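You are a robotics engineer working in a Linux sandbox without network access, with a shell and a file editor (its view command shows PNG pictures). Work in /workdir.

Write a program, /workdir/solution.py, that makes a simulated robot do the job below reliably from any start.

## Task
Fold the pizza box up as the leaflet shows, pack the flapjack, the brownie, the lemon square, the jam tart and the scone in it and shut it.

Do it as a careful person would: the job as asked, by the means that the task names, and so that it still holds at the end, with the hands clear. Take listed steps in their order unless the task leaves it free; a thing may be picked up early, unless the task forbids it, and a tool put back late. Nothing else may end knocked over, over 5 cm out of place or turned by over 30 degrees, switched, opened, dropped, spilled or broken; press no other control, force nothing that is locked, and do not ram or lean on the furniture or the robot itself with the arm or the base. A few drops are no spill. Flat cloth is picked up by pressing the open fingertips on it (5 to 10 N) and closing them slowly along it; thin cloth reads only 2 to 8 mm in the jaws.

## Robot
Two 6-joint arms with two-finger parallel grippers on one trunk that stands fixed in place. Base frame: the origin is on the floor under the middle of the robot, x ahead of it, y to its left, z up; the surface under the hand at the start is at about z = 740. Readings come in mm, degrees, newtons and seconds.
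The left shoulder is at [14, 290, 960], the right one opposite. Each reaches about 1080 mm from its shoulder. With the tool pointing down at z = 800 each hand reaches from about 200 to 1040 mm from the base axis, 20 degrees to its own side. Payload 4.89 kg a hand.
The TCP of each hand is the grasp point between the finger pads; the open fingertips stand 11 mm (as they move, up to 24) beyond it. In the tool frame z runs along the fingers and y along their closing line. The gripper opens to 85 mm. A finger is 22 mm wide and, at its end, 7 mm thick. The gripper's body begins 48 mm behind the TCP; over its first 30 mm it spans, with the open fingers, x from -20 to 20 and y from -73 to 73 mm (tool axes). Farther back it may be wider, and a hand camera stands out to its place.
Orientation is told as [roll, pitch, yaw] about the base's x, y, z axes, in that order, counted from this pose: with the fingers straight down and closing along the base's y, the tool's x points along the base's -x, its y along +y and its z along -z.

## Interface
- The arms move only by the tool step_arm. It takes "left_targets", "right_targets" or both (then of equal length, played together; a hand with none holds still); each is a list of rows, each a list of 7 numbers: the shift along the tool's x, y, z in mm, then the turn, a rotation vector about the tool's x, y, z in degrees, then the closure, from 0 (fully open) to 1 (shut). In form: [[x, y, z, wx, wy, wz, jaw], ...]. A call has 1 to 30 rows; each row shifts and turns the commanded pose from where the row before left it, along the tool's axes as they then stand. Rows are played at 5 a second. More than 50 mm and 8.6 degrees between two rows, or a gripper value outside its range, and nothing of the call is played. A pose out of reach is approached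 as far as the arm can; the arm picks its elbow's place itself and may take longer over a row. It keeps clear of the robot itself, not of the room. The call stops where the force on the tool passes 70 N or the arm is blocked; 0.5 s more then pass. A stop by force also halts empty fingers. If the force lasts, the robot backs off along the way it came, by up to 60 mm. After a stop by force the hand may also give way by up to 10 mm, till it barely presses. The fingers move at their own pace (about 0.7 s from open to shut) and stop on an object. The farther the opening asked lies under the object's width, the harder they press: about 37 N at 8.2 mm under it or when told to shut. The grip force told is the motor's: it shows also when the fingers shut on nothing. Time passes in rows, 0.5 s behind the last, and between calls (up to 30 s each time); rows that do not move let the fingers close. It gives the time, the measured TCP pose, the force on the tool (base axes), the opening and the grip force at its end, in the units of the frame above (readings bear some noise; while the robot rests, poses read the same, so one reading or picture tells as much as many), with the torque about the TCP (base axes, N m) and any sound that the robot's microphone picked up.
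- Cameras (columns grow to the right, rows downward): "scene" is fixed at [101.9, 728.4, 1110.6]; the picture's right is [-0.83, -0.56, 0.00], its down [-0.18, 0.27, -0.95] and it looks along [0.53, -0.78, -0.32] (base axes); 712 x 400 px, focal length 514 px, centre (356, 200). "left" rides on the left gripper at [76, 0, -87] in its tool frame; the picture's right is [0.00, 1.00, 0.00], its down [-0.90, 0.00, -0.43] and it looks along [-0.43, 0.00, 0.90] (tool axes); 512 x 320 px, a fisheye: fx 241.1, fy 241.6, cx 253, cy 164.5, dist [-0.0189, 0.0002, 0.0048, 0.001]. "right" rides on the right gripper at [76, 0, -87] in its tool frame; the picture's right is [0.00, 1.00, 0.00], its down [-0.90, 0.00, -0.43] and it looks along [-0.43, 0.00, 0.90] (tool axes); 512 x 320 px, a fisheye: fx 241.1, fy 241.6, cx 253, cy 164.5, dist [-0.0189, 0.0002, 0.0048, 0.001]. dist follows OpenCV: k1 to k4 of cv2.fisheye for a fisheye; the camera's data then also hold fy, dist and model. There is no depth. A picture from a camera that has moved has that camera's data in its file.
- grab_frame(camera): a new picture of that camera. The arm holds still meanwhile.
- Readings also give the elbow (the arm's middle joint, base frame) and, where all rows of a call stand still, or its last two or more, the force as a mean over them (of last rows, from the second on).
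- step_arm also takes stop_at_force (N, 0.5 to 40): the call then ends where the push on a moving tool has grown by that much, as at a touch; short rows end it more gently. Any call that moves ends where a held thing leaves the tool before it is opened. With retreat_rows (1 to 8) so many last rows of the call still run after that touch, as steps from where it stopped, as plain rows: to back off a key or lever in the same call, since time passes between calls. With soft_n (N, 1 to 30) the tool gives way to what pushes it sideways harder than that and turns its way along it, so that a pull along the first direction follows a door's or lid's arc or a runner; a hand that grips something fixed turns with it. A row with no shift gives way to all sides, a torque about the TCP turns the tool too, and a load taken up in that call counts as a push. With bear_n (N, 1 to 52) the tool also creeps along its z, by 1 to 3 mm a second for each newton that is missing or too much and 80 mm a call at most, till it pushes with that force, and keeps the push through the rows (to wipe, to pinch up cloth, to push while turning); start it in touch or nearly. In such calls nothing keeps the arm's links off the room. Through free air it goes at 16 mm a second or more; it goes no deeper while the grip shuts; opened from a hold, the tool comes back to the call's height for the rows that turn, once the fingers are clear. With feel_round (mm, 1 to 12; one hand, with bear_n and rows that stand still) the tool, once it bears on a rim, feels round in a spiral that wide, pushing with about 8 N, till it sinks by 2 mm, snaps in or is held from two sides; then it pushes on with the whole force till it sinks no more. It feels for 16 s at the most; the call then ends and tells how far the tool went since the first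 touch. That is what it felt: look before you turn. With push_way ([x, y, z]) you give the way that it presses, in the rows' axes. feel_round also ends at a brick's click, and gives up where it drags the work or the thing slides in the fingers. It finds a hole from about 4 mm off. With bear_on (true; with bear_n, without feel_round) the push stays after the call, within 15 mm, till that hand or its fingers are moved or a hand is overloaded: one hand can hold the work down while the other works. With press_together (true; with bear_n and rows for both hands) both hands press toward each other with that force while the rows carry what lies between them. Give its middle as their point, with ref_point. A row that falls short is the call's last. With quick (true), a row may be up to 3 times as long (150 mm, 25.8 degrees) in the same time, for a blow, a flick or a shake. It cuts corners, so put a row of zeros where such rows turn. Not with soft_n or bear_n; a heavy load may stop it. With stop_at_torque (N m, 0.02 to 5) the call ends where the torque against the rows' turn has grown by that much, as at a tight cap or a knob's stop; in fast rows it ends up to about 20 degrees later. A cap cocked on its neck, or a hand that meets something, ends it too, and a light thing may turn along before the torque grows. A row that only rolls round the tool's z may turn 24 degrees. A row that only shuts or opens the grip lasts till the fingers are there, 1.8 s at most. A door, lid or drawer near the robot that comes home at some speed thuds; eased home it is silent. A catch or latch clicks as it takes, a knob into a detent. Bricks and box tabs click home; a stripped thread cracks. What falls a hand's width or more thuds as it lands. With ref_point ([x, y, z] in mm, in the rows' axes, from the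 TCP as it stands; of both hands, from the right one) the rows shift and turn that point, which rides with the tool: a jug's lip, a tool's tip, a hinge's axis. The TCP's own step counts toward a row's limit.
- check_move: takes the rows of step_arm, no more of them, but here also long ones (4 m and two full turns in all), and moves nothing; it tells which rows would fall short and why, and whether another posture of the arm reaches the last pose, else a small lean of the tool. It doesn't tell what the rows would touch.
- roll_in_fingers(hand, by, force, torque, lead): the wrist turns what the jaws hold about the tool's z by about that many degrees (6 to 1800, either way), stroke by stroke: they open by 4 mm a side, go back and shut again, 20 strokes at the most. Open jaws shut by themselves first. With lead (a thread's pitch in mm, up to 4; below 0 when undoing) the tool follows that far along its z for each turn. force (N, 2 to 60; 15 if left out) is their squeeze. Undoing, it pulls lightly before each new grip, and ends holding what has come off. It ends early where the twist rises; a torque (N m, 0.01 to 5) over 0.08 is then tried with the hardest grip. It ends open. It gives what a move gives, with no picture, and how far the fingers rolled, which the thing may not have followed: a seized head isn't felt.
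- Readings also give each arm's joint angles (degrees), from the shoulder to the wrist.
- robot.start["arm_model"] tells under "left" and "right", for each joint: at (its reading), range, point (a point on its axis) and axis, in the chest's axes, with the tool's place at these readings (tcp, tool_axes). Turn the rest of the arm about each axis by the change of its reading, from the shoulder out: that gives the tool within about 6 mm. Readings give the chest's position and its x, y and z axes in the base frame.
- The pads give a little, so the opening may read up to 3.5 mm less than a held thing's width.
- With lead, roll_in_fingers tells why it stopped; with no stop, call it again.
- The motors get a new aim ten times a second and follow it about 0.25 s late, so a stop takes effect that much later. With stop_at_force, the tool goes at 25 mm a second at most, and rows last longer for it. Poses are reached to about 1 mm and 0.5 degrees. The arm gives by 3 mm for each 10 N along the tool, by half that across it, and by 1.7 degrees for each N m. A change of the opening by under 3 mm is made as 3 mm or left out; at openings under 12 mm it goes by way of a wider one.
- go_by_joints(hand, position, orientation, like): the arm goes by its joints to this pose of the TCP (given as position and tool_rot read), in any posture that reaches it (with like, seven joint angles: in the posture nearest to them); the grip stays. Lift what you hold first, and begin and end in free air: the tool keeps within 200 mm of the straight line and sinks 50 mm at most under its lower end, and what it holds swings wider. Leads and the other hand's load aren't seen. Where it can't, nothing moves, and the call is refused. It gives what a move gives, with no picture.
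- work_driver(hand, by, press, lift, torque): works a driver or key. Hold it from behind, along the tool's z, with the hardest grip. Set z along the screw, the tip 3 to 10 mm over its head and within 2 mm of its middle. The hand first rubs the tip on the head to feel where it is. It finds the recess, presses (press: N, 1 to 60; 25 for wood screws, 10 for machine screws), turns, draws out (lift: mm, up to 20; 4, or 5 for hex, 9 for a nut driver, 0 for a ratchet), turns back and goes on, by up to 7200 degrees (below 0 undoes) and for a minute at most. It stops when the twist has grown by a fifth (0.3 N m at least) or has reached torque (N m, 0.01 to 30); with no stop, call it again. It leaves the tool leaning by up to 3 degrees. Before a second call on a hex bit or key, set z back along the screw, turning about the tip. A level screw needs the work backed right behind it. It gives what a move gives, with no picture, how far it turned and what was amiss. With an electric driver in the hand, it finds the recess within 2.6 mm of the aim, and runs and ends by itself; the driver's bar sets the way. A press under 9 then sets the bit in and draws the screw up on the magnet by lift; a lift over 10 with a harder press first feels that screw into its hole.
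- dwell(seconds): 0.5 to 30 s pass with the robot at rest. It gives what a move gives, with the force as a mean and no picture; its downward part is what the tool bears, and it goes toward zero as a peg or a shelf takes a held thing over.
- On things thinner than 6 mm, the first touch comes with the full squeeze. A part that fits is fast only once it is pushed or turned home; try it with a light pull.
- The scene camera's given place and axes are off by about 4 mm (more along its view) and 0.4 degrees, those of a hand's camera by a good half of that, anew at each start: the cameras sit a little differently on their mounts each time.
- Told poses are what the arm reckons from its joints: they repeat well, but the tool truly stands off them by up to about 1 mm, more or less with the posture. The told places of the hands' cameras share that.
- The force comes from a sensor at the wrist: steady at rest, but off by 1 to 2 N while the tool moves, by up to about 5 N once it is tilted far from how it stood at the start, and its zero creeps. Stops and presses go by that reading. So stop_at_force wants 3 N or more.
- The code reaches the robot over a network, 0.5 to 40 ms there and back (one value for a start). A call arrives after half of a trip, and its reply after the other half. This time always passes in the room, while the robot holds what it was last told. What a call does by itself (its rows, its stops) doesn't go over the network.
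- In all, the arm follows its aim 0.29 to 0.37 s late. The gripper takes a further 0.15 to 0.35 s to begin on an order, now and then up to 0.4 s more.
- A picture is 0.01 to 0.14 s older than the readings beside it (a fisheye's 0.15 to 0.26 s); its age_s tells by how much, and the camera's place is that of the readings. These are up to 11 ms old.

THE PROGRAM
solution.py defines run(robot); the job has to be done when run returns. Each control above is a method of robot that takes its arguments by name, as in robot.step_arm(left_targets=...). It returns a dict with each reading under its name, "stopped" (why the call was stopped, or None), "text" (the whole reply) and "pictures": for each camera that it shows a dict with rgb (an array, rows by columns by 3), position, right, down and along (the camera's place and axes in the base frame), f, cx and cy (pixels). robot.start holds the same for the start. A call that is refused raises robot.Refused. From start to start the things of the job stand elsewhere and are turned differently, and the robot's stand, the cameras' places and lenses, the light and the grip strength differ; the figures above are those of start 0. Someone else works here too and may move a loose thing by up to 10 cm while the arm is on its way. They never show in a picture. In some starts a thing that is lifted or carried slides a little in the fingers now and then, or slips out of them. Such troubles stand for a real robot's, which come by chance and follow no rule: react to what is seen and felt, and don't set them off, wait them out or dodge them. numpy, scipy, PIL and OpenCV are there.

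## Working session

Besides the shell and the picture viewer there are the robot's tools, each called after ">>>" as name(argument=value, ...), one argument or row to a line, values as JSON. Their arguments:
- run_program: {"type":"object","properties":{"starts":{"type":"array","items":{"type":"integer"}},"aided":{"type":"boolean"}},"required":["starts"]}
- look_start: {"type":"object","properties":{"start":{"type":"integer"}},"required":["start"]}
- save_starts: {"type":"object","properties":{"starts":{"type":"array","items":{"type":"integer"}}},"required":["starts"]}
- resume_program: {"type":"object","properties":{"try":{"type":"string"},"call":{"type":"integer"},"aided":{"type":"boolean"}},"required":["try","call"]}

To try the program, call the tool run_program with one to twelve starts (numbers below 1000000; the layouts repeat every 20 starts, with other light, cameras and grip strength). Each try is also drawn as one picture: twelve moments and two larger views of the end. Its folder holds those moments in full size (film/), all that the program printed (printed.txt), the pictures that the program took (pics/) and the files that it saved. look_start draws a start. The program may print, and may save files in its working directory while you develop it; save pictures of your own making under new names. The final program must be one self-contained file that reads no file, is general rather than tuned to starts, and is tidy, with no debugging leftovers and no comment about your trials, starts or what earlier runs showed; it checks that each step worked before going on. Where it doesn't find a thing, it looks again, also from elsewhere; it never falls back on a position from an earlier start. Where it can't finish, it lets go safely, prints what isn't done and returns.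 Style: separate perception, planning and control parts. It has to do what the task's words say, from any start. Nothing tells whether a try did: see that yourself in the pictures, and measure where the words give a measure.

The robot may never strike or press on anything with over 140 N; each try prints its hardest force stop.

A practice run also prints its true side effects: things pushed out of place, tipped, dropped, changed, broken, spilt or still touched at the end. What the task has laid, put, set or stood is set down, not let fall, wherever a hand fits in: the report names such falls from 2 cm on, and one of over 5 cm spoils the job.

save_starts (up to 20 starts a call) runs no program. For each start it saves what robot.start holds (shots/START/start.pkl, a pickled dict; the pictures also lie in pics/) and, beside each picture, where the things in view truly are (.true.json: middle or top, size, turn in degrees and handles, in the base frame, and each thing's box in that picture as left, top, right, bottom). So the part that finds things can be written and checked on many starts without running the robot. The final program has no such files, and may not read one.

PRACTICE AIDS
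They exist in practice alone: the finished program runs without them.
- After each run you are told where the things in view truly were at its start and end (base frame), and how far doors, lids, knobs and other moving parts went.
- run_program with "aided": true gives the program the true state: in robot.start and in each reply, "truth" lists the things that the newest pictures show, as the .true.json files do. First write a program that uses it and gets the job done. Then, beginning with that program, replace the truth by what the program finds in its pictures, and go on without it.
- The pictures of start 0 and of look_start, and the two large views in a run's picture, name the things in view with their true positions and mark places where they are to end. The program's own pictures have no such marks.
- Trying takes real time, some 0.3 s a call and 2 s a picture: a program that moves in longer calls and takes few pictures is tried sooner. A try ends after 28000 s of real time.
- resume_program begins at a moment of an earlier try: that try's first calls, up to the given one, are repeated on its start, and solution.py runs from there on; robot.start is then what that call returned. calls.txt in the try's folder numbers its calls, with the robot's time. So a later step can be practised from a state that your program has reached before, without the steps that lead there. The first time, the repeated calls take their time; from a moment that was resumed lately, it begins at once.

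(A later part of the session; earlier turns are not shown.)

```bash
cd /workdir; ls; wc -l src/*; cat src/0_head.py src/4_plan.py
```

```text
__pycache__
pics
runs
shots
solution.py
src
start0
w
  172 src/0_head.py
  253 src/1_see.py
  124 src/2_cakes.py
   51 src/3_eyes.py
  306 src/4_plan.py
  129 src/5_rig.py
  395 src/6_job.py
 1430 total
"""Folds the pizza box, packs the five cakes in it and shuts it.

Parts: geometry (frames and the card's model), perception (pictures to the state of
the box and the cakes), planning (tool paths) and control (moves, checks, retries).
Lengths are in mm, angles in degrees and forces in N.
"""
import re
from dataclasses import dataclass, field, replace
from functools import partial

import cv2
import numpy as np
from scipy.spatial.transform import Rotation

# ======================================================================================
# Geometry
# ======================================================================================

X, Y, Z = np.eye(3)
TABLE = 740.0                       # height of the table top
CARD = 2.75                         # thickness of the card
OPEN = 85.3                         # widest opening of a gripper
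DOWN = np.diag([-1.0, 1.0, -1.0])   # tool axes with the fingers straight down
HANDS = ("left", "right")


class Trouble(Exception):
    """A step cannot go on as planned."""


def sind(angle):
    return np.sin(np.radians(angle))


def cosd(angle):
    return np.cos(np.radians(angle))


def wrap(angle, period=360.0):
    """The equivalent of an angle that lies nearest to zero."""
    return (angle + period / 2) % period - period / 2


def turn(x=0.0, y=0.0, z=0.0):
    """Matrix of a rotation vector."""
    return cv2.Rodrigues(np.radians([x, y, z]))[0]


def facing(yaw, lean_x=0.0, lean_y=0.0):
    """Tool axes pointing down, turned by yaw, with the wrist leaning toward +x and +y."""
    return turn(-lean_y, lean_x) @ turn(z=yaw) @ DOWN


def attitude(axes):
    """The yaw and the two leans from which `facing` makes these axes."""
    up = -axes[:, 2]
    lean_x, lean_y = up[:2] * np.degrees(np.arccos(min(1.0, up[2]))) / (np.hypot(*up[:2]) + 1e-9)
    level = turn(-lean_y, lean_x).T @ axes @ DOWN
    return np.array([np.degrees(np.arctan2(level[1, 0], level[0, 0])), lean_x, lean_y])


def tip_length(gap):
    """How far the fingertips stand beyond the TCP at this opening."""
    return np.sqrt(57.15 ** 2 - (gap / 2 - 6.7) ** 2) - 32.85


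@dataclass(frozen=True, eq=False)
class Pose:
    """Place, axes and opening of a gripper."""
    place: np.ndarray
    axes: np.ndarray
    gap: float

    def shifted(self, x=0.0, y=0.0, z=0.0):
        return replace(self, place=self.place + [x, y, z])

    def opened(self, gap):
        return replace(self, gap=gap)

    @property
    def tip(self):
        return self.place + tip_length(self.gap) * self.axes[:, 2]


def at_tip(point, axes, gap=0.0, toward=None):
    """Pose with the middle of the fingertips, or the tip on the side `toward`, at a point."""
    side = 0.0 if toward is None else np.sign(axes[:, 1] @ toward) * gap / 2
    return Pose(np.asarray(point, float) - axes @ [0, side, tip_length(gap)], axes, gap)


@dataclass(frozen=True, eq=False)
class Panel:
    """A face of the flat blank. It folds up about the line `hinge` along `out`."""
    parent: str
    out: np.ndarray
    hinge: float
    outline: list


def symmetric(*half):
    return [*half, *[(-x, y) for x, y in reversed(half)]]


def lay_out_blank():
    """The panels in the box's frame: origin under the base's middle, +y to the front wall."""
    panels = {
        "base": Panel("", Y, 0.0, symmetric((86.5, -91.5), (86.5, 91.5))),
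        "front wall": Panel("base", Y, 91.5, symmetric((88.5, 91.5), (88.5, 139))),
        "wall top": Panel("front wall", Y, 139, symmetric((84, 139), (84, 146))),
        "inner wall": Panel("wall top", Y, 146, symmetric(
            (84.5, 146), (81, 193.2), (65, 193.2), (63, 196.2), (32, 196.2), (30, 193.2))),
        "back wall": Panel("base", -Y, 91.5, symmetric((87.5, -91.5), (87.5, -140))),
        "lid": Panel("back wall", -Y, 140, symmetric((82.5, -140), (82.5, -313))),
        "flap": Panel("lid", -Y, 313, symmetric((78.5, -313), (66.2, -354))),
    }
    for side, sign in (("far", 1), ("near", -1)):
        for name, parent, out, hinge, outline in (
            ("side", "base", sign * X, 86.5, [(86.5, -89), (135, -89), (135, 88), (86.5, 88)]),
            ("front ear", f"{side} side", Y, 88,
             [(90.5, 88), (133.5, 88), (133.5, 128), (123, 148.3), (90.5, 148.3)]),
            ("back ear", f"{side} side", -Y, 89,
             [(90, -89), (133.8, -89), (133.8, -123.5), (123, -144), (90, -144)]),
            ("wing", "lid", sign * X, 82,
             [(82, -147), (100, -153.5), (114, -170), (123.5, -192), (123.5, -292), (82, -307)]),
        ):
            panels[f"{side} {name}"] = Panel(parent, out, hinge, [(sign * x, y) for x, y in outline])
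    return panels


PANELS = lay_out_blank()
CREASES = [name for name in PANELS if name != "base"]
PLACEMENT = ["x", "y", "yaw"]


class Box(dict):
    """State of the box: x, y and yaw of its base, and the angle of each crease."""

    def but(self, changes):
        return Box({**self, **changes})

    @property
    def origin(self):
        return np.array([self["x"], self["y"], TABLE])

    @property
    def axes(self):
        return turn(z=self["yaw"])

    def point(self, local):
        return self.origin + np.asarray(local, float) @ self.axes.T

    def local(self, point):
        return (np.asarray(point, float) - self.origin) @ self.axes

    def pose(self, local):
        return Pose(self.point(local.place), self.axes @ local.axes, local.gap)

    def path(self, poses):
        return [self.pose(pose) for pose in poses]

    def frames(self):
        """For each panel, the rotation and shift that take the flat blank to where it is."""
        frames = {"base": (self.axes, self.origin)}
        for name in CREASES:
            panel = PANELS[name]
            axes, shift = frames[panel.parent]
            pivot = panel.out * panel.hinge + Z * CARD / 2
            folded = axes @ turn(panel.out[1] * self[name], -panel.out[0] * self[name])
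            frames[name] = folded, shift + (axes - folded) @ pivot
        return frames


# ======================================================================================
# Planning: tool poses, in the box's frame unless said otherwise
# ======================================================================================

AWAY = {"left": facing(0, 0, 35), "right": facing(0, 0, -40)}   # leaning clear of the other hand
PARKED = {"left": at_tip([20, 290, 230], facing(0, 15), OPEN),
          "right": at_tip([30, -640, 230], facing(0, 15), OPEN)}
CALIBRATION_POSES = [
    {"left": at_tip([10, 70, 240], facing(0, 15), OPEN), "right": at_tip([10, -250, 240], facing(0, 15), OPEN)},
    {"left": at_tip([20, 40, 150], facing(-80), OPEN), "right": at_tip([20, -230, 150], facing(80), OPEN)},
    {"left": at_tip([20, 130, 200], facing(70, 0, -10), OPEN), "right": at_tip([20, -300, 200], facing(-70, 0, 10), OPEN)},
]


def other(hand):
    return HANDS[hand == "left"]


# ---- panels that lie flat ------------------------------------------------------------

@dataclass(frozen=True)
class Fold:
    """How one open finger folds a panel up from flat while the other hand pins the card."""
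    crease: str
    width: float        # from the crease to the panel's edge
    hand: str
    yaw: float
    start: float        # where along the crease the finger takes the edge ...
    end: float          # ... and where it goes from there, clear of the pinning hand
    pin: tuple
    peak: float         # the card springs back, so the finger goes this far ...
    hold: float         # ... and stays for so many seconds
    rest: float         # the angle that this should leave
    least: float        # the angle that will do

    @property
    def out(self):
        return PANELS[self.crease].out

    def finger(self, out, up, along=None):
        """Pose with the outer fingertip so far out from the crease and up from the table."""
        along = self.start if along is None else along
        point = (PANELS[self.crease].hinge + out) * self.out + up * Z + along * np.abs(np.cross(self.out, Z))
        return at_tip(point, facing(self.yaw, *(4 * self.out[:2])), OPEN, self.out)

    def arc(self, radius, first, last):
        """Up round the crease, pressing on the panel's edge."""
        return [self.finger(radius * cosd(a), radius * sind(a)) for a in np.arange(first, last + 1, 5)]

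    def swing(self, first, peak):
        """Under the lifted panel's edge and over with it. Gives the way there and the way back."""
        radius, there, back = 0.72 * self.width, [], []
        for angle in np.linspace(first, peak, int((peak - first) / 8) + 2):
            if angle < 90:
                out = self.width * cosd(angle) - np.interp(angle, [12, 45, 70], [6, 4, 0])
                up = np.clip(self.width * sind(angle) - 9, 1, radius)
            else:
                out, up = radius * cosd(angle), max(3, radius * sind(angle) + CARD / 2 * (1 - cosd(angle)))
            along = np.interp(angle, [55, 100], [self.start, self.end])
            there.append(self.finger(out + CARD / 2 * sind(angle), up, along))
            if angle > min(self.rest - 14, peak - 1):
                back.insert(0, there[-1])
        return there, back[1::2] + back[-1:]


SIDES = [Fold("far side", 48.5, "left", -90, 0, 45, (-30, -15), 157, 14, 84, 79),
         Fold("near side", 48.5, "right", 90, 0, -45, (25, 15), 157, 14, 84, 79)]
INNER_WALL = Fold("inner wall", 47.5, "left", 0, 0, 0, (0, -15), 165, 1, 83, 70)
# The wings are creased only half way: pressing outward on the sides, they keep the lid shut.
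WINGS = [Fold("near wing", 41.5, "right", 90, -215, -262, (35, -215), 95, 0, 45, 36),
         Fold("far wing", 41.5, "right", 90, -215, -262, (-35, -215), 95, 0, 45, 36)]
FLAP = Fold("flap", 41.5, "right", 0, 10, -48, (10, -200), 180, 6, 102, 99)


# ---- ears ----------------------------------------------------------------------------

@dataclass(frozen=True)
class Ear:
    """How one finger sweeps an ear of a standing side round into the box."""
    side: str
    end: str
    hand: str
    yaw: float
    lean: float = 0.0

    @property
    def crease(self):
        return f"{self.side} {self.end} ear"

    def finger(self, wall_x, inward, outward, gap):
        """Pose with the inner fingertip so far in from the side and out from the ear's crease."""
        panel, across = PANELS[self.crease], PANELS[f"{self.side} side"].out
        point = (wall_x - inward) * across + (panel.hinge + outward) * panel.out + 27 * Z
        return at_tip(point, facing(self.yaw, self.lean), gap, -across)

    def sweep(self, side_angle):
        wall_x = 86.5 + 34 * cosd(side_angle)
        lead = 18 * np.tan(np.radians(self.lean))
        way = [(-27 - 2 * lead, 36), (-6 - lead, 38), (8 - lead, 35), (19 - lead, 24),
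               (27 - lead, 10), (30 - lead, -4), (28, -16), (26, -22)]
        return [self.finger(wall_x, inward, outward, 44) for inward, outward in way]

    def pinch(self):
        """The ear pressed back against its side, which sets the crease."""
        return self.finger(86.5, 3.5 + CARD / 2, -22, 7)


FRONT_EARS = [Ear("far", "front", "left", -90), Ear("near", "front", "left", -90, lean=20)]
BACK_EARS = [Ear("far", "back", "right", 90), Ear("near", "back", "right", 90)]


# ---- the front wall ------------------------------------------------------------------

ROLL_X = -22.0      # where along the front wall the left hand works, leaving room for the right


def inner_wall_swing(first):
    """Over with the inner wall. The creases before it yield too, so the arc starts low."""
    way = [(50, 4), (40, 5), (34, 14), (27, 22), (18, 28), (8, 32)]
    way += [(33 * cosd(a), 33 * sind(a) + 4) for a in range(90, 171, 10)] + [(-33, 7)]
    there = [INNER_WALL.finger(out, up) for out, up in way]
    return there[0 if first < 30 else 3:], there[-3:5:-2] + [INNER_WALL.finger(16, 32)]


def on_inner_wall(wall, curl, gap, back=0.0):
    """Fingers astride the inner wall's edge, with it and the front wall at these angles."""
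    y = 91.5 + 54.5 * cosd(wall) + (27 + back) * cosd(wall + curl)
    z = CARD / 2 + 54.5 * sind(wall) + (27 + back) * sind(wall + curl)
    return at_tip([0, y, z], facing(0, 0, 90 - wall - curl), gap)


def behind_front_wall(way):
    """Poses from the outer fingertip's y and z, the hand's lean and its opening."""
    return [at_tip([ROLL_X, y, z], facing(0, 0, lean), gap, Y) for y, z, lean, gap in way]


FRONT_WALL_RAISE = behind_front_wall([
    (165, 95, 10, OPEN), (165, 40, 30, OPEN), (150, 8, 30, OPEN), (130, 9, 30, OPEN), (122, 18, 30, OPEN),
    (114, 27, 33, OPEN), (104, 34, 36, OPEN), (94, 38, 40, OPEN), (94, 38, 40, 46), (94, 38, 40, 46)])
FRONT_WALL_ROLL = behind_front_wall([
    (94, 38, 30, 46), (94, 38, 20, 42), (94, 38, 10, 38), (95, 38, 0, 34), (101, 35, 0, 34),
    (102, 31, 0, 34), (102, 28, 0, 28), (100, 24, 0, 22), (97, 24, 0, 16), (94, 24, 0, 10)])


def astride_front_wall(z, gap):
    return at_tip([ROLL_X, 86, z], facing(0), gap)


def over_tab(z):
    return at_tip([48, 89, z], facing(0, 12, -45))


# ---- the lid -------------------------------------------------------------------------

def backward(angle):
    """Direction of a panel of the lid's chain that has come up by this angle."""
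    return np.array([0.0, -cosd(angle), sind(angle)])


BACK_HINGE = np.array([0.0, -91.5, CARD / 2])


def on_lid(wall, lid, along, inward):
    """The point so far along the lid from its crease and so far off it toward the inside."""
    return BACK_HINGE + 48.5 * backward(wall) + along * backward(wall + lid) + inward * backward(wall + lid + 90)


def on_flap(angle, flap, gap, back=0.0):
    """Fingers astride the flap, with the lid lifted by this angle."""
    turned = 1.1 * angle + flap
    point = BACK_HINGE + (221.5 - min(angle, 20) / 13) * backward(angle) + (12 + back) * backward(turned)
    return at_tip(point, facing(0, 0, turned - 90 + min(angle, 15) / 5), gap)


def lid_push():
    """Behind the lid, up with it and the back wall, and then over with the lid alone."""
    up = [BACK_HINGE + 203 * backward(angle) for angle in (7, *range(14, 95, 8))]
    over = [on_lid(90, lid, 152, -8) for lid in (15, 25, 35, 43, 50, 57)]
    return [at_tip(point, AWAY["right"]) for point in up + over]


def at_wings(wall, lid, half_width, inward=22.0):
    """Poses of both hands, closed, one outside each wing."""
    poses = {}
    for hand, sign, leans in (("left", 1, [10, 35, 35, 0]), ("right", -1, [5, 18, 10, -20])):
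        axes = facing(0, sign * np.interp(half_width, [78, 95], [15, 7]),
                      np.interp(wall + lid, [73, 98, 120, 165], leans))
        poses[hand] = at_tip(on_lid(wall, lid, 122, inward) + sign * (half_width * X - 11 * axes[:, 0]), axes)
    return poses


def lid_descent(wall, lid):
    """Angles of back wall and lid on the way down. The lid leads, or the box would slide."""
    way = [(wall + 2, lid + 10), (max(50, wall + 3), max(48, lid + 11))]
    way += [(max(w, wall + 3), max(l, lid + 11)) for w, l in ((60, 50), (73, 52), (83, 55), (90, 60))]
    return way[:4], way[4:] + [(92, 69), (92, 77)]


def on_top(lid, axes):
    return at_tip(on_lid(90.5, lid, 135, -CARD / 2), axes)


def at_flap(y, z):
    return at_tip([0, y, z], facing(0, 0, 55))


# ---- the cakes -----------------------------------------------------------------------

# Each cake's place in the box, and the yaws of the hand that leave its fingers room there.
SLOTS = {
    "flapjack": ((0, -3), (90, -90)),
    "brownie": ((47, 29), (0, 180)),
    "lemon square": ((-47, 29), (0, 180)),
    "jam tart": ((47, -35), (0, 180)),
    "scone": ((-47, -35), (0, 180)),
}
LOOKOUTS = [("right", at_tip([30, -520, 230], facing(0, 15), OPEN)),
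            ("right", at_tip([170, -520, 230], facing(0, 15), OPEN)),
            ("left", at_tip([30, -330, 290], facing(-90, 0, 25), OPEN)),
            ("right", at_tip([30, -660, 200], facing(0, 10), OPEN)),
            ("right", at_tip([60, -330, 270], facing(0, 15), OPEN)),
            ("left", at_tip([20, 40, 200], facing(0, 15), OPEN))]
GRIP_DEPTH = 3.5    # the fingertips stay this far above a held cake's foot
CARRY = 265.0       # height of the fingertips over the raised lid


def is_packed(box, seen):
    x, y, _ = box.local(seen.place)
    return abs(x) < 55 and -56 < y < 53


def in_reach(base, pose):
    """Whether an arm that stands at `base` (its shoulder's height) reaches a pose in the room."""
    x, y, z = pose.place - 242 * pose.axes[:, 2] - base
    return 292 < np.hypot(x, y) < np.hypot(np.sqrt(max(0.0, 817 ** 2 - z ** 2)) + 100, 133) - 14


@dataclass(frozen=True, eq=False)
class Transfer:
    """How a cake is taken to its slot. Poses are in the room's frame."""
    cake: Cake
    hand: str
    source: np.ndarray
    source_yaw: float
    target: np.ndarray
    target_yaw: float
    tilt: float         # about the closing line, so the cake stays level

    def pose(self, place, yaw, lift, gap):
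        axes = turn(z=yaw) @ facing(0, self.tilt)
        tip = [*place[:2], CAKE_FOOT + GRIP_DEPTH + 11 * abs(sind(self.tilt)) + lift]
        return at_tip(tip, axes, self.cake.width).opened(gap)

    def pick(self, lift, gap):
        return self.pose(self.source, self.source_yaw, lift, gap)

    def put(self, lift, gap):
        return self.pose(self.target, self.target_yaw, lift, gap)

    def carry(self, box, gap):
        """From above the cake to above its slot, over the lid if that is in the way."""
        (x0, y0, _), (x1, _, _) = box.local(self.source), box.local(self.target)
        if y0 > -90:
            return [self.pick(80, gap), self.put(80, gap)]
        middle = box.point([np.clip((x0 + x1) / 2, -10, 30), -240, 0])
        halfway = (self.source_yaw + self.target_yaw) / 2
        return [self.pick(150 if y0 < -330 else CARRY, gap), self.pose(middle, halfway, CARRY, gap),
                self.pose(box.point([x1 / 2, -80, 0]), self.target_yaw, CARRY, gap), self.put(80, gap)]


def finger_room(transfer, neighbours):
    """The least gap between the opened fingers and the other cakes."""
    axes = turn(z=transfer.source_yaw)
    room = np.inf
    for cake, seen in neighbours:
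        rim = (seen.place + cake.rim()[0] @ turn(z=seen.yaw).T - transfer.source) @ axes
        beyond = np.abs(rim[:, :2]) - [12 + 16 * abs(sind(transfer.tilt)), transfer.cake.width / 2 + 19]
        room = min(room, beyond.max(1).min())
    return room


def plan_transfers(box, bases, cake, seen, neighbours):
    """The ways to take a cake to its slot that are within reach, the best first."""
    slot, slot_yaws = SLOTS[cake.name]
    target = box.point([*slot, 0])
    step = 15.0 if cake.round else cake.symmetry
    ranked = []
    for hand in HANDS:
        for tilt in (0, 10, -10, 18, -18, 25):
            for source_yaw in wrap(seen.yaw + 90 + np.arange(0, 360, step)):
                for slot_yaw in slot_yaws:
                    target_yaw = box["yaw"] + slot_yaw * (1 if hand == "right" else -1)
                    transfer = Transfer(cake, hand, seen.place, source_yaw, target, target_yaw, tilt)
                    leans_to_lid = tilt * sind(target_yaw - box["yaw"]) < -11
                    leans_to_wall = tilt * cosd(slot_yaw) * slot[0] > 11 * 47
                    poses = [transfer.pick(0, OPEN), *transfer.carry(box, OPEN), transfer.put(0, OPEN)]
                    if leans_to_lid or leans_to_wall or abs(source_yaw) > 125:
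                        continue
                    if all(in_reach(bases[hand], pose) for pose in poses):
                        cramped = max(0.0, 4 - finger_room(transfer, neighbours))
                        cost = (200 * (hand == "left") + 25 * cramped + 4 * abs(tilt)
                                + 0.3 * abs(source_yaw) + 0.3 * abs(target_yaw - source_yaw))
                        ranked.append((cost, transfer))
    return [transfer for _, transfer in sorted(ranked, key=lambda entry: entry[0])]
```

```bash
cd /workdir; cat src/5_rig.py src/6_job.py
```

```text
# ======================================================================================
# Control
# ======================================================================================

class Rig:
    """Moves the hands along poses in the room, and reads what they feel."""

    WRIST_MIDDLE = {"left": -20.0, "right": 20.0}   # the yaw about which each wrist turns freely

    def __init__(self, robot):
        self.robot, self.reading, self.heard = robot, robot.start, ""
        self.aim = {hand: self.pose(hand) for hand in HANDS}
        chest = np.array(robot.start["chest position"])
        self.bases = {hand: chest + robot.start["arm_model"][hand]["point"][0] for hand in HANDS}

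    def pose(self, hand):
        axes = Rotation.from_euler("xyz", self.reading[f"{hand}_tool_rot"], degrees=True).as_matrix() @ DOWN
        return Pose(np.array(self.reading[f"{hand}_position"], float), axes,
                    min(OPEN, self.reading[f"{hand}_finger_gap"]))

    def force(self, hand):
        return np.array(self.reading.get(f"{hand}_mean force") or self.reading[f"{hand}_ft_force"], float)

    def grip(self, hand):
        return self.reading[f"{hand}_grip_force"]

    def wait(self, seconds):
        self.reading = self.robot.dwell(seconds=max(0.5, seconds))

    def pictures(self, names):
        """Pictures are a little older than their cameras' places, so the arms settle first."""
        self.wait(0.5)
        return {name: self.robot.grab_frame(camera=name)["pictures"][name] for name in names}

    def subdivide(self, hand, path, step, spin):
        """The path cut into rows of at most `step` mm and `spin` degrees."""
        def angles_of(pose):
            yaw, *lean = attitude(pose.axes)
            return np.array([self.WRIST_MIDDLE[hand] + wrap(yaw - self.WRIST_MIDDLE[hand]), *lean])

        poses = []
        for start, end in zip([self.aim[hand], *path], path):
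            shift, first = end.place - start.place, angles_of(start)
            change = angles_of(end) - first
            count = int(np.ceil(max(1, np.linalg.norm(shift) / step - 1e-6,
                                    (abs(change[0]) + np.hypot(*change[1:])) / spin)))
            poses += [Pose(start.place + shift * share, facing(*(first + change * share)), end.gap)
                      for share in np.arange(1, count + 1) / count]
        return poses

    def rows(self, hand, poses):
        return [[*map(float, start.axes.T @ (end.place - start.place)),
                 *map(float, Rotation.from_matrix(start.axes.T @ end.axes).as_rotvec(degrees=True)),
                 float(np.clip(1 - end.gap / OPEN, 0, 1))]
                for start, end in zip([self.aim[hand], *poses], poses)]

    def resync(self, hand):
        self.aim[hand] = self.pose(hand).opened(self.aim[hand].gap)

    def move(self, paths, step=48.0, spin=8.4, still_holds=None, **options):
        """Plays a path for each hand. Tells whether it ended at a touch (with stop_at_force).

        A stop for a slip in the fingers is passed over unless `still_holds` says no.
        """
        slips = 0
        while any(paths.values()):
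            paths = {hand: self.subdivide(hand, path, step, spin) for hand, path in paths.items()}
            length = max(map(len, paths.values()))
            paths = {hand: path + path[-1:] * (length - len(path)) for hand, path in paths.items()}
            played = min(length, 30)
            try:
                self.reading = self.robot.step_arm(
                    **{f"{hand}_targets": self.rows(hand, path[:played]) for hand, path in paths.items()}, **options)
            except self.robot.Refused as refusal:
                raise Trouble(f"a move was refused: {refusal}") from refusal
            text = self.reading["text"]
            self.heard += " ".join(re.findall(r"heard:.*", text))
            row = re.search(r"stopped in row (\d+)", text)
            played = min(played, int(row[1])) if row else played
            self.aim.update({hand: path[played - 1] for hand, path in paths.items()})
            if self.reading["stopped"] or "out of reach" in text:
                for hand in paths:
                    self.resync(hand)
                if "left the tool" not in text:
                    if "stop_at_force" in options and "out of reach" not in text:
                        return True
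                    raise Trouble(self.reading["stopped"] or "a pose is out of reach")
                slips, played = slips + 1, played - 1
                if slips > 6 or (still_holds and not still_holds()):
                    raise Trouble("what was held has slipped out")
            paths = {hand: path[played:] for hand, path in paths.items()}
        return False

    def go(self, hand, *path, **options):
        return self.move({hand: path}, **options)

    def travel(self, goals, height=95.0):
        """Takes hands to their goals with the fingertips at least this high over the table."""
        def raised(pose):
            return pose.shifted(z=max(0.0, TABLE + height - pose.tip[2]))

        paths = {}
        for hand, goal in goals.items():
            self.resync(hand)
            way = [self.aim[hand], raised(self.aim[hand]), raised(goal), goal]
            paths[hand] = [end for start, end in zip(way, way[1:])
                           if np.linalg.norm(end.place - start.place) > 1 or end is goal]
        self.move(paths)

    def hold_down(self, hand, pose, newtons):
        """Sets the fingertips down gently at a pose and keeps them pressing there."""
        self.go(hand, *[pose.shifted(z=z) for z in (25, 12, 6, 2, -2, -6)])
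        aim = self.aim[hand]
        self.go(hand, *[aim] * 5, bear_n=newtons, bear_on=True, push_way=[float(v) for v in aim.axes.T @ -Z])
        self.resync(hand)

    def rise(self, hand, by):
        self.resync(hand)
        self.go(hand, self.aim[hand].shifted(z=by))

    def reaches(self, hand, path):
        """Asks the robot whether it can take a hand through these poses."""
        poses = self.subdivide(hand, path, 400.0, 90.0)
        try:
            return "short" not in self.robot.check_move(**{f"{hand}_targets": self.rows(hand, poses)})["text"]
        except self.robot.Refused:
            return False


class Job:
    """The steps of the job. Each tells whether it is seen or felt to have worked."""

    def __init__(self, robot):
        self.rig = Rig(robot)
        self.eyes = Eyes(self.rig)
        self.cakes = {}         # where each cake was last seen
        self.carrying = None    # the transfer under way, while the fingers are shut on a cake

    @property
    def box(self):
        return self.eyes.box

    def go(self, hand, *path, **options):
        return self.rig.go(hand, *self.box.path(path), **options)

    def travel(self, goals, height=95.0):
        self.rig.travel({hand: self.box.pose(goal) for hand, goal in goals.items()}, height)

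    def run(self):
        steps = [
            ("find the blank", self.find_blank),
            *[(f"fold the {fold.crease} up", partial(self.fold_panel, fold)) for fold in SIDES],
            *[(f"turn the {ear.crease} in", partial(self.turn_ear, ear)) for ear in FRONT_EARS],
            ("crease the inner wall", partial(self.fold_panel, INNER_WALL)),
            ("lift the front wall", self.lift_front_wall),
            ("roll the front wall over and latch it", self.latch_front_wall),
            *[(f"turn the {ear.crease} in", partial(self.turn_ear, ear)) for ear in BACK_EARS],
            *[(f"crease the {fold.crease}", partial(self.fold_panel, fold)) for fold in (*WINGS, FLAP)],
            ("raise the back wall and the lid", self.raise_lid),
            *[(f"pack the {cake.name}", partial(self.pack, cake)) for cake in CAKES],
            ("see that all cakes lie in the box", self.check_packing),
            ("tuck the wings in", self.tuck_wings),
            ("press the lid shut", self.shut_lid),
        ]
        for index, (name, step) in enumerate(steps):
            if not self.achieve(name, step):
                self.let_go()
                print("Not done:", "; ".join(name for name, _ in steps[index:]))
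                return
        print("The box is folded, packed and shut.")

    def achieve(self, name, step):
        for _ in range(4):
            try:
                if step():
                    return True
                print(f"Could not {name} at this go.")
            except Trouble as trouble:
                print(f"Could not {name} at this go: {trouble}.")
                self.let_go()
        return False

    def let_go(self):
        """Sets down what is held, frees the fingers and lifts both hands clear."""
        try:
            self.set_down()
            for hand in HANDS:
                self.rig.resync(hand)
                aim = self.rig.aim[hand]
                if aim.gap < 30 and self.rig.pose(hand).gap > 1.5:
                    self.rig.go(hand, *[aim.opened(40)] * 3)
                self.rig.rise(hand, max(20.0, TABLE + 130 - aim.tip[2]))
        except Trouble as trouble:
            print(f"Could not let go cleanly: {trouble}.")

    # ---- finding the blank -----------------------------------------------------------

    def find_blank(self):
        rig, eyes = self.rig, self.eyes
        if not eyes.discover(eyes.views()):
            rig.travel({hand: at_tip([480, y, TABLE + 330], facing(0, 15), OPEN)
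                        for hand, y in zip(HANDS, (250, -150))}, 300)
            if not eyes.discover(eyes.views()):
                return False
        before, views = self.box, []
        for poses in CALIBRATION_POSES:
            rig.move({hand: [before.pose(pose)] for hand, pose in poses.items()})
            views += eyes.views()
        if not eyes.discover(views[-3:]) or np.linalg.norm(self.box.origin - before.origin) > 8:
            return False
        eyes.calibrate(views)
        return True

    # ---- folding ---------------------------------------------------------------------

    def take_positions(self, hand, pose, pin, pin_axes=None, newtons=40):
        """Brings a hand over its work and pins the card with the other, after a fresh look."""
        holder = other(hand)
        spot = at_tip([*pin, CARD], AWAY[holder] if pin_axes is None else pin_axes)
        if np.linalg.norm(self.box.pose(spot).tip - self.rig.pose(holder).tip) > 6:
            for _ in range(3):
                before = self.box
                self.travel({hand: pose.shifted(y=100 if hand == "left" else -100), holder: spot.shifted(z=45)}, 80)
                if np.linalg.norm(self.eyes.look().origin - before.origin) < 12:
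                    break
            self.rig.hold_down(holder, self.box.pose(spot), newtons)
        self.travel({hand: pose}, 80)
        self.eyes.look()

    def fold_panel(self, fold):
        crease = fold.crease
        self.take_positions(fold.hand, fold.finger(fold.width + 6, 80), fold.pin)
        if self.box[crease] < 7:
            self.pry(fold)
            if self.eyes.look({crease: 21 if fold is INNER_WALL else 12})[crease] < 6:
                return False
        for hold in (fold.hold, 2 * fold.hold):
            if self.box[crease] >= fold.rest - 2.5 - 6 * (fold is INNER_WALL):
                break
            self.swing(fold, hold)
            self.eyes.look({crease: fold.rest})
        return self.box[crease] >= fold.least

    def pry(self, fold):
        """Lifts a flat panel by friction: a fingertip presses on its edge and arcs upward."""
        hand, edge, push, stiffness = fold.hand, fold.width, 19.0, 2.2
        peak = 60 if fold is INNER_WALL else 40
        if fold is INNER_WALL:      # Its crease lies just beyond another that yields with it.
            edge -= 1.5
        self.go(hand, fold.finger(edge + 4, 20), *[fold.finger(edge + 4, 5)] * 3)
        unloaded, radius = self.rig.force(hand), edge - push / stiffness
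        way = [(edge + 4, 1), (edge + 3, -2), (edge, -2), (edge - 3, -2), (radius, -2), (radius, -2),
               (radius, 1), (radius, 4), (radius, 4), (radius, 4)]
        self.go(hand, *[fold.finger(out, up) for out, up in way])
        felt = (self.rig.force(hand) - unloaded) @ self.box.axes @ fold.out
        radius -= np.clip((push - felt) / stiffness, -3, 4)
        top = edge * sind(peak)
        self.go(hand, *fold.arc(radius, 5, 20), *fold.arc(radius, 20, peak),
                fold.finger(edge * cosd(peak) + 4, top), fold.finger(edge + 3, top - 6), fold.finger(edge + 5, 8))

    def swing(self, fold, hold):
        """Takes a lifted panel well past its place, so that it springs back to it."""
        angle = self.box[fold.crease]
        there, back = inner_wall_swing(angle) if fold is INNER_WALL else fold.swing(max(angle, 12), fold.peak)
        beside = fold.finger(fold.width * cosd(angle) + 6, max(1, fold.width * sind(angle) - 10))
        if angle > 30:
            self.go(fold.hand, beside.shifted(z=45))
        self.go(fold.hand, beside, there[0], *there, *[there[-1]] * 2)
        if hold:
            self.rig.wait(hold)
        self.go(fold.hand, *back, back[-1].shifted(z=55))

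    def turn_ear(self, ear):
        side = f"{ear.side} side"
        above = ear.sweep(self.box[side])[0].shifted(z=60)
        if ear.end == "front":
            self.take_positions(ear.hand, above, (0, -15))
        else:
            self.take_positions(ear.hand, above, (0, 25), facing(0, 0, 18), 25)
        sweep = ear.sweep(self.box[side])
        self.go(ear.hand, sweep[0].shifted(z=25), sweep[0])
        self.go(ear.hand, *sweep[1:], step=10)
        last = sweep[-1]
        if not ear.lean:
            last = ear.pinch()
            self.go(ear.hand, *[last.opened(gap) for gap in (25, 25, 14, 14, 7, 7)], *[last.opened(60)] * 2)
        self.go(ear.hand, last.opened(60), last.opened(60).shifted(z=60))
        return self.eyes.look({ear.crease: 90, side: self.box[side] - 2})[ear.crease] > 60

    def lift_front_wall(self):
        """Lifts the front wall by its inner wall, far enough for a finger to get under it."""
        curl = self.box["inner wall"]
        self.take_positions("left", on_inner_wall(0, curl, 30, 40), INNER_WALL.pin)
        self.go("left", on_inner_wall(0, curl, 30), *[on_inner_wall(0, curl, 0)] * 3)
        if self.rig.pose("left").gap < 1.5:
            self.go("left", *[on_inner_wall(0, curl, 30)] * 3, on_inner_wall(0, curl, 30, 40))
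            self.eyes.look({"inner wall": curl})
            return False
        self.go("left", *[on_inner_wall(wall, curl - wall / 5, 0) for wall in range(8, 57, 8)],
                on_inner_wall(40, curl - 4, 0), on_inner_wall(26, curl - 2, 0),
                *[on_inner_wall(26, curl - 2, 40)] * 3, on_inner_wall(26, curl - 2, 40, 45))
        return self.eyes.look({"front wall": 24, "inner wall": curl})["front wall"] > 15

    def latch_front_wall(self):
        """Raises the front wall, rolls the inner wall over the ears and clicks its tabs home."""
        rig = self.rig
        self.take_positions("left", FRONT_WALL_RAISE[0], INNER_WALL.pin)
        self.go("left", *FRONT_WALL_RAISE)
        self.go("left", *FRONT_WALL_ROLL, step=4, spin=5)
        self.go("left", *[astride_front_wall(z, 5) for z in (24, 24, 24, 20, 20, 16, 16, 13, 13)])
        rig.rise("right", 70)
        self.go("right", over_tab(75).shifted(y=-50), over_tab(66), over_tab(60))
        rig.heard = ""
        for z in range(54, 33, -4):
            self.go("right", over_tab(z), over_tab(z), step=3)
            if rig.heard.count("click") >= 2:
                break
        self.go("right", over_tab(70), over_tab(85).shifted(y=-90))
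        self.go("left", *[astride_front_wall(13, 45)] * 3, astride_front_wall(95, 45))
        standing = {"front wall": 90, "wall top": 85, "inner wall": 95, "far side": 90, "near side": 90,
                    "far front ear": 90, "near front ear": 90}
        if "click" not in rig.heard:
            self.eyes.look({**standing, "front wall": 60, "wall top": 30, "inner wall": 110})
            return False
        self.eyes.assume(standing, 0.7)
        return True

    def raise_lid(self):
        """Lifts the lid by its flap, gets a finger behind it and bends it well over."""
        rig = self.rig
        flap = self.box["flap"]
        self.travel({"left": at_tip([0, 83, 100], facing(0, 0, 40)), "right": on_flap(0, flap, 40, 70)})
        self.eyes.look()
        rig.hold_down("left", self.box.pose(at_tip([0, 83, 53], facing(0, 0, 40))), 30)
        if self.box["back wall"] + self.box["lid"] < 11:
            self.go("right", on_flap(0, flap, 40, 30), on_flap(0, flap, 40), *[on_flap(0, flap, 0)] * 3,
                    *[on_flap(angle, flap, 0) for angle in (*range(5, 56, 5), 55, 55, *range(50, 14, -7))],
                    *[on_flap(15, flap, 40)] * 3, on_flap(15, flap, 40, 60))
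            box = self.eyes.look({"back wall": 15, "lid": 1})
            if box["back wall"] + box["lid"] < 9:
                return False
        push = lid_push()
        behind = at_tip([0, -340, 25], AWAY["right"])
        self.go("right", behind.shifted(z=125), behind, *push, push[-1])
        rig.wait(8)
        self.go("right", *push[-3:4:-2], at_tip([0, -300, 190], AWAY["right"]))
        rig.rise("left", 40)
        self.travel({"left": PARKED["left"], "right": LOOKOUTS[0][1]}, 150)
        box = self.eyes.look({"back wall": 45, "lid": 28, "far wing": 39, "near wing": 39})
        return box["back wall"] > 33 and box["lid"] > 20

    # ---- packing ---------------------------------------------------------------------

    def survey(self, wanted):
        """Looks from one place after another till a cake shows, and notes all that do."""
        for hand, lookout in LOOKOUTS:
            self.travel({other(hand): PARKED[other(hand)]}, CARRY)
            if not in_reach(self.rig.bases[hand], self.box.pose(lookout)):
                continue
            self.travel({hand: lookout}, CARRY)
            view, = self.eyes.views(hand)
            for cake in CAKES:
                seen = can_show(view, cake) and find_cake(view, cake, self.rig.aim[hand].tip, 240)
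                if seen and (cake not in self.cakes or (seen.score > self.cakes[cake].score + 0.05
                                                        and not is_packed(self.box, self.cakes[cake]))):
                    self.cakes[cake] = seen
            if wanted in self.cakes:
                return
        raise Trouble(f"the {wanted.name} is not to be seen")

    def choose_transfer(self, cake):
        neighbours = [(each, seen) for each, seen in self.cakes.items() if each is not cake]
        for transfer in plan_transfers(self.box, self.rig.bases, cake, self.cakes[cake], neighbours)[:12]:
            idle = other(transfer.hand)
            if np.linalg.norm(self.rig.aim[idle].tip - self.box.pose(PARKED[idle]).tip) > 60:
                self.travel({idle: PARKED[idle]}, CARRY)
            if self.rig.reaches(transfer.hand, [transfer.pick(CARRY / 2, OPEN), transfer.pick(0, OPEN),
                                                *transfer.carry(self.box, OPEN), transfer.put(0, OPEN)]):
                return transfer
        del self.cakes[cake]
        raise Trouble(f"the {cake.name} is out of reach")

    def hover_over(self, cake):
        """Brings a hand over a cake, looking again as it comes. Gives the plan for taking it."""
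        for _ in range(4):
            if cake not in self.cakes:
                self.survey(cake)
            transfer = self.choose_transfer(cake)
            hand, above = transfer.hand, transfer.pick(55, cake.width + 13)
            crosses_lid = (self.box.local(self.rig.aim[hand].tip)[1] > -280) != (self.box.local(above.tip)[1] > -90)
            self.rig.travel({hand: above}, CARRY if crosses_lid else 95.0)
            view, = self.eyes.views(hand)
            if not can_show(view, cake):
                return transfer
            seen = find_cake(view, cake, transfer.source, 20)
            if seen is None:
                self.cakes = {each: old for each, old in self.cakes.items()
                              if each is not cake and is_packed(self.box, old)}
                continue
            self.cakes[cake] = seen
            twist = 0.0 if cake.round else wrap(seen.yaw + 90 - transfer.source_yaw, cake.symmetry)
            if abs(twist) < 12:
                return replace(transfer, source=seen.place, source_yaw=transfer.source_yaw + twist)
        raise Trouble(f"the {cake.name} is not where it seemed to be")

    def holds_cake(self):
        transfer = self.carrying
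        if self.rig.grip(transfer.hand) > 0.7:
            return True
        view, = self.eyes.views(transfer.hand)
        tip = self.rig.pose(transfer.hand).tip
        return find_cake(view, transfer.cake, tip, 14, tip[2] - GRIP_DEPTH - 2) is not None

    def set_down(self):
        """Ends a transfer that went wrong: a cake still in the fingers goes back where it was."""
        transfer = self.carrying
        if transfer is None:
            return
        hand, cake = transfer.hand, transfer.cake
        if self.holds_cake():
            gap = self.rig.aim[hand].gap
            self.rig.travel({hand: transfer.pick(25, gap)}, CARRY)
            self.rig.go(hand, transfer.pick(0, gap), step=8)
        self.carrying = None
        self.cakes.pop(cake, None)
        self.rig.go(hand, *[self.rig.aim[hand].opened(cake.width + 10)] * 3)

    def pack(self, cake):
        rig = self.rig
        transfer = self.hover_over(cake)
        hand, wide, tight, loose = transfer.hand, cake.width + 13, cake.width - 5.5, cake.width + 6
        rig.go(hand, transfer.pick(24, wide))
        if rig.go(hand, transfer.pick(0, wide), step=3, stop_at_force=3.5):
            del self.cakes[cake]
            raise Trouble(f"the fingers met something beside the {cake.name}")
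        self.carrying = transfer
        rig.go(hand, *[transfer.pick(0, tight)] * 4)
        rig.go(hand, transfer.pick(14, tight), step=4, still_holds=self.holds_cake)
        if not self.holds_cake():
            raise Trouble(f"the {cake.name} did not come along")
        rig.go(hand, transfer.pick(35, tight), *transfer.carry(self.box, tight), still_holds=self.holds_cake)
        if not self.holds_cake():
            raise Trouble(f"the {cake.name} was lost on the way")
        rig.go(hand, *[transfer.put(lift, tight) for lift in (45, 24, 14, 8, 3, 0, -1.5, -1.5)])
        self.carrying = None
        del self.cakes[cake]
        rig.go(hand, *[transfer.put(-1.5, loose)] * 3, transfer.put(20, loose), transfer.put(70, loose))
        view, = self.eyes.views(hand)
        seen = find_cake(view, cake, transfer.target, 25)
        if seen:
            self.cakes[cake] = seen
        return seen is None or is_packed(self.box, seen)

    def check_packing(self):
        self.travel({"left": PARKED["left"], "right": PARKED["right"]}, CARRY)
        self.eyes.look()
        self.travel({"left": at_tip([10, 20, 130], facing(0, 15), OPEN)})
        view, = self.eyes.views("left")
        missing = []
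        for cake in CAKES:
            seen = find_cake(view, cake, self.box.origin, 85)
            if seen:
                self.cakes[cake] = seen
            if not (cake in self.cakes and is_packed(self.box, self.cakes[cake])):
                missing.append(cake)
        for cake in missing:
            self.pack(cake)
        return not missing

    # ---- shutting --------------------------------------------------------------------

    def follow_lid(self, states, **options):
        """Moves both hands through states of the lid, given as arguments of `at_wings`."""
        poses = [at_wings(*state) for state in states]
        self.rig.move({hand: [self.box.pose(pose[hand]) for pose in poses] for hand in HANDS}, **options)

    def tuck_wings(self):
        """Squeezes both wings in and brings the lid down by them, till they hold in the box."""
        rig = self.rig
        upright = ["back wall", "lid", "far wing", "near wing"]
        box = self.eyes.look({crease: self.box[crease] for crease in upright})
        beside = at_wings(box["back wall"], box["lid"], 135, 8)
        self.travel({"right": beside["right"].shifted(y=-60, z=85).opened(0)}, 240)
        self.travel({hand: pose.shifted(z=60) for hand, pose in beside.items()}, 210)
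        box = self.eyes.look({crease: self.box[crease] for crease in upright})
        wall, lid = box["back wall"], box["lid"]
        self.follow_lid([(wall, lid, 130, 8)])
        self.follow_lid([(wall, lid, x, np.interp(x, [82, 108], [22, 8])) for x in (102, 90, 77, 77)], step=7)
        first, second = lid_descent(wall, lid)
        self.follow_lid([(*state, 77) for state in first], step=9)
        self.eyes.look({"back wall": first[-1][0], "lid": first[-1][1] - 2, "far wing": 97, "near wing": 97})
        self.follow_lid([(*state, 77) for state in second], step=9)
        self.follow_lid([(*second[-1], x) for x in (77, 84, 100, 104)])
        rig.move({hand: [rig.aim[hand].shifted(z=70)] for hand in HANDS})
        self.travel({"left": at_tip([30, 150, 170], facing(0, 15)), "right": at_tip([30, -230, 170], facing(0, 15))})
        box = self.eyes.look({"back wall": 90, "lid": 74, "far wing": 88, "near wing": 88})
        return box["back wall"] + box["lid"] > 150 and min(box["far wing"], box["near wing"]) > 70

    def shut_lid(self):
        rig, upright = self.rig, facing(0)
        now = self.box["back wall"] + self.box["lid"] - 90.5
        self.travel({"left": on_top(now, upright).shifted(z=12)})
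        if self.go("left", on_top(now, upright), on_top(91, upright), step=2.5, stop_at_force=11):
            if self.box.local(rig.pose("left").tip)[2] > 58:
                self.guide_flap()
                return False
        self.travel({"left": at_tip([30, 150, 170], facing(0, 15))})
        rig.wait(3)
        box = self.eyes.look({"back wall": 90, "lid": 90})
        return box["back wall"] + box["lid"] > 175

    def guide_flap(self):
        """The flap has landed on the front wall: one hand nudges it in as the other presses."""
        self.travel({"left": at_flap(115, 90), "right": on_top(72, AWAY["right"]).shifted(z=20)})
        self.go("right", on_top(75, AWAY["right"]), step=6)
        self.go("left", at_flap(92, 68), at_flap(80, 65), at_flap(78, 65), step=6)
        self.go("right", on_top(81, AWAY["right"]), step=3, stop_at_force=11)
        self.go("left", at_flap(100, 75))
        self.travel({"left": at_tip([30, 150, 170], facing(0, 15)), "right": at_tip([30, -230, 170], facing(0, 15))})
        self.eyes.look({"back wall": 90, "lid": 81})


def run(robot):
    Job(robot).run()
```

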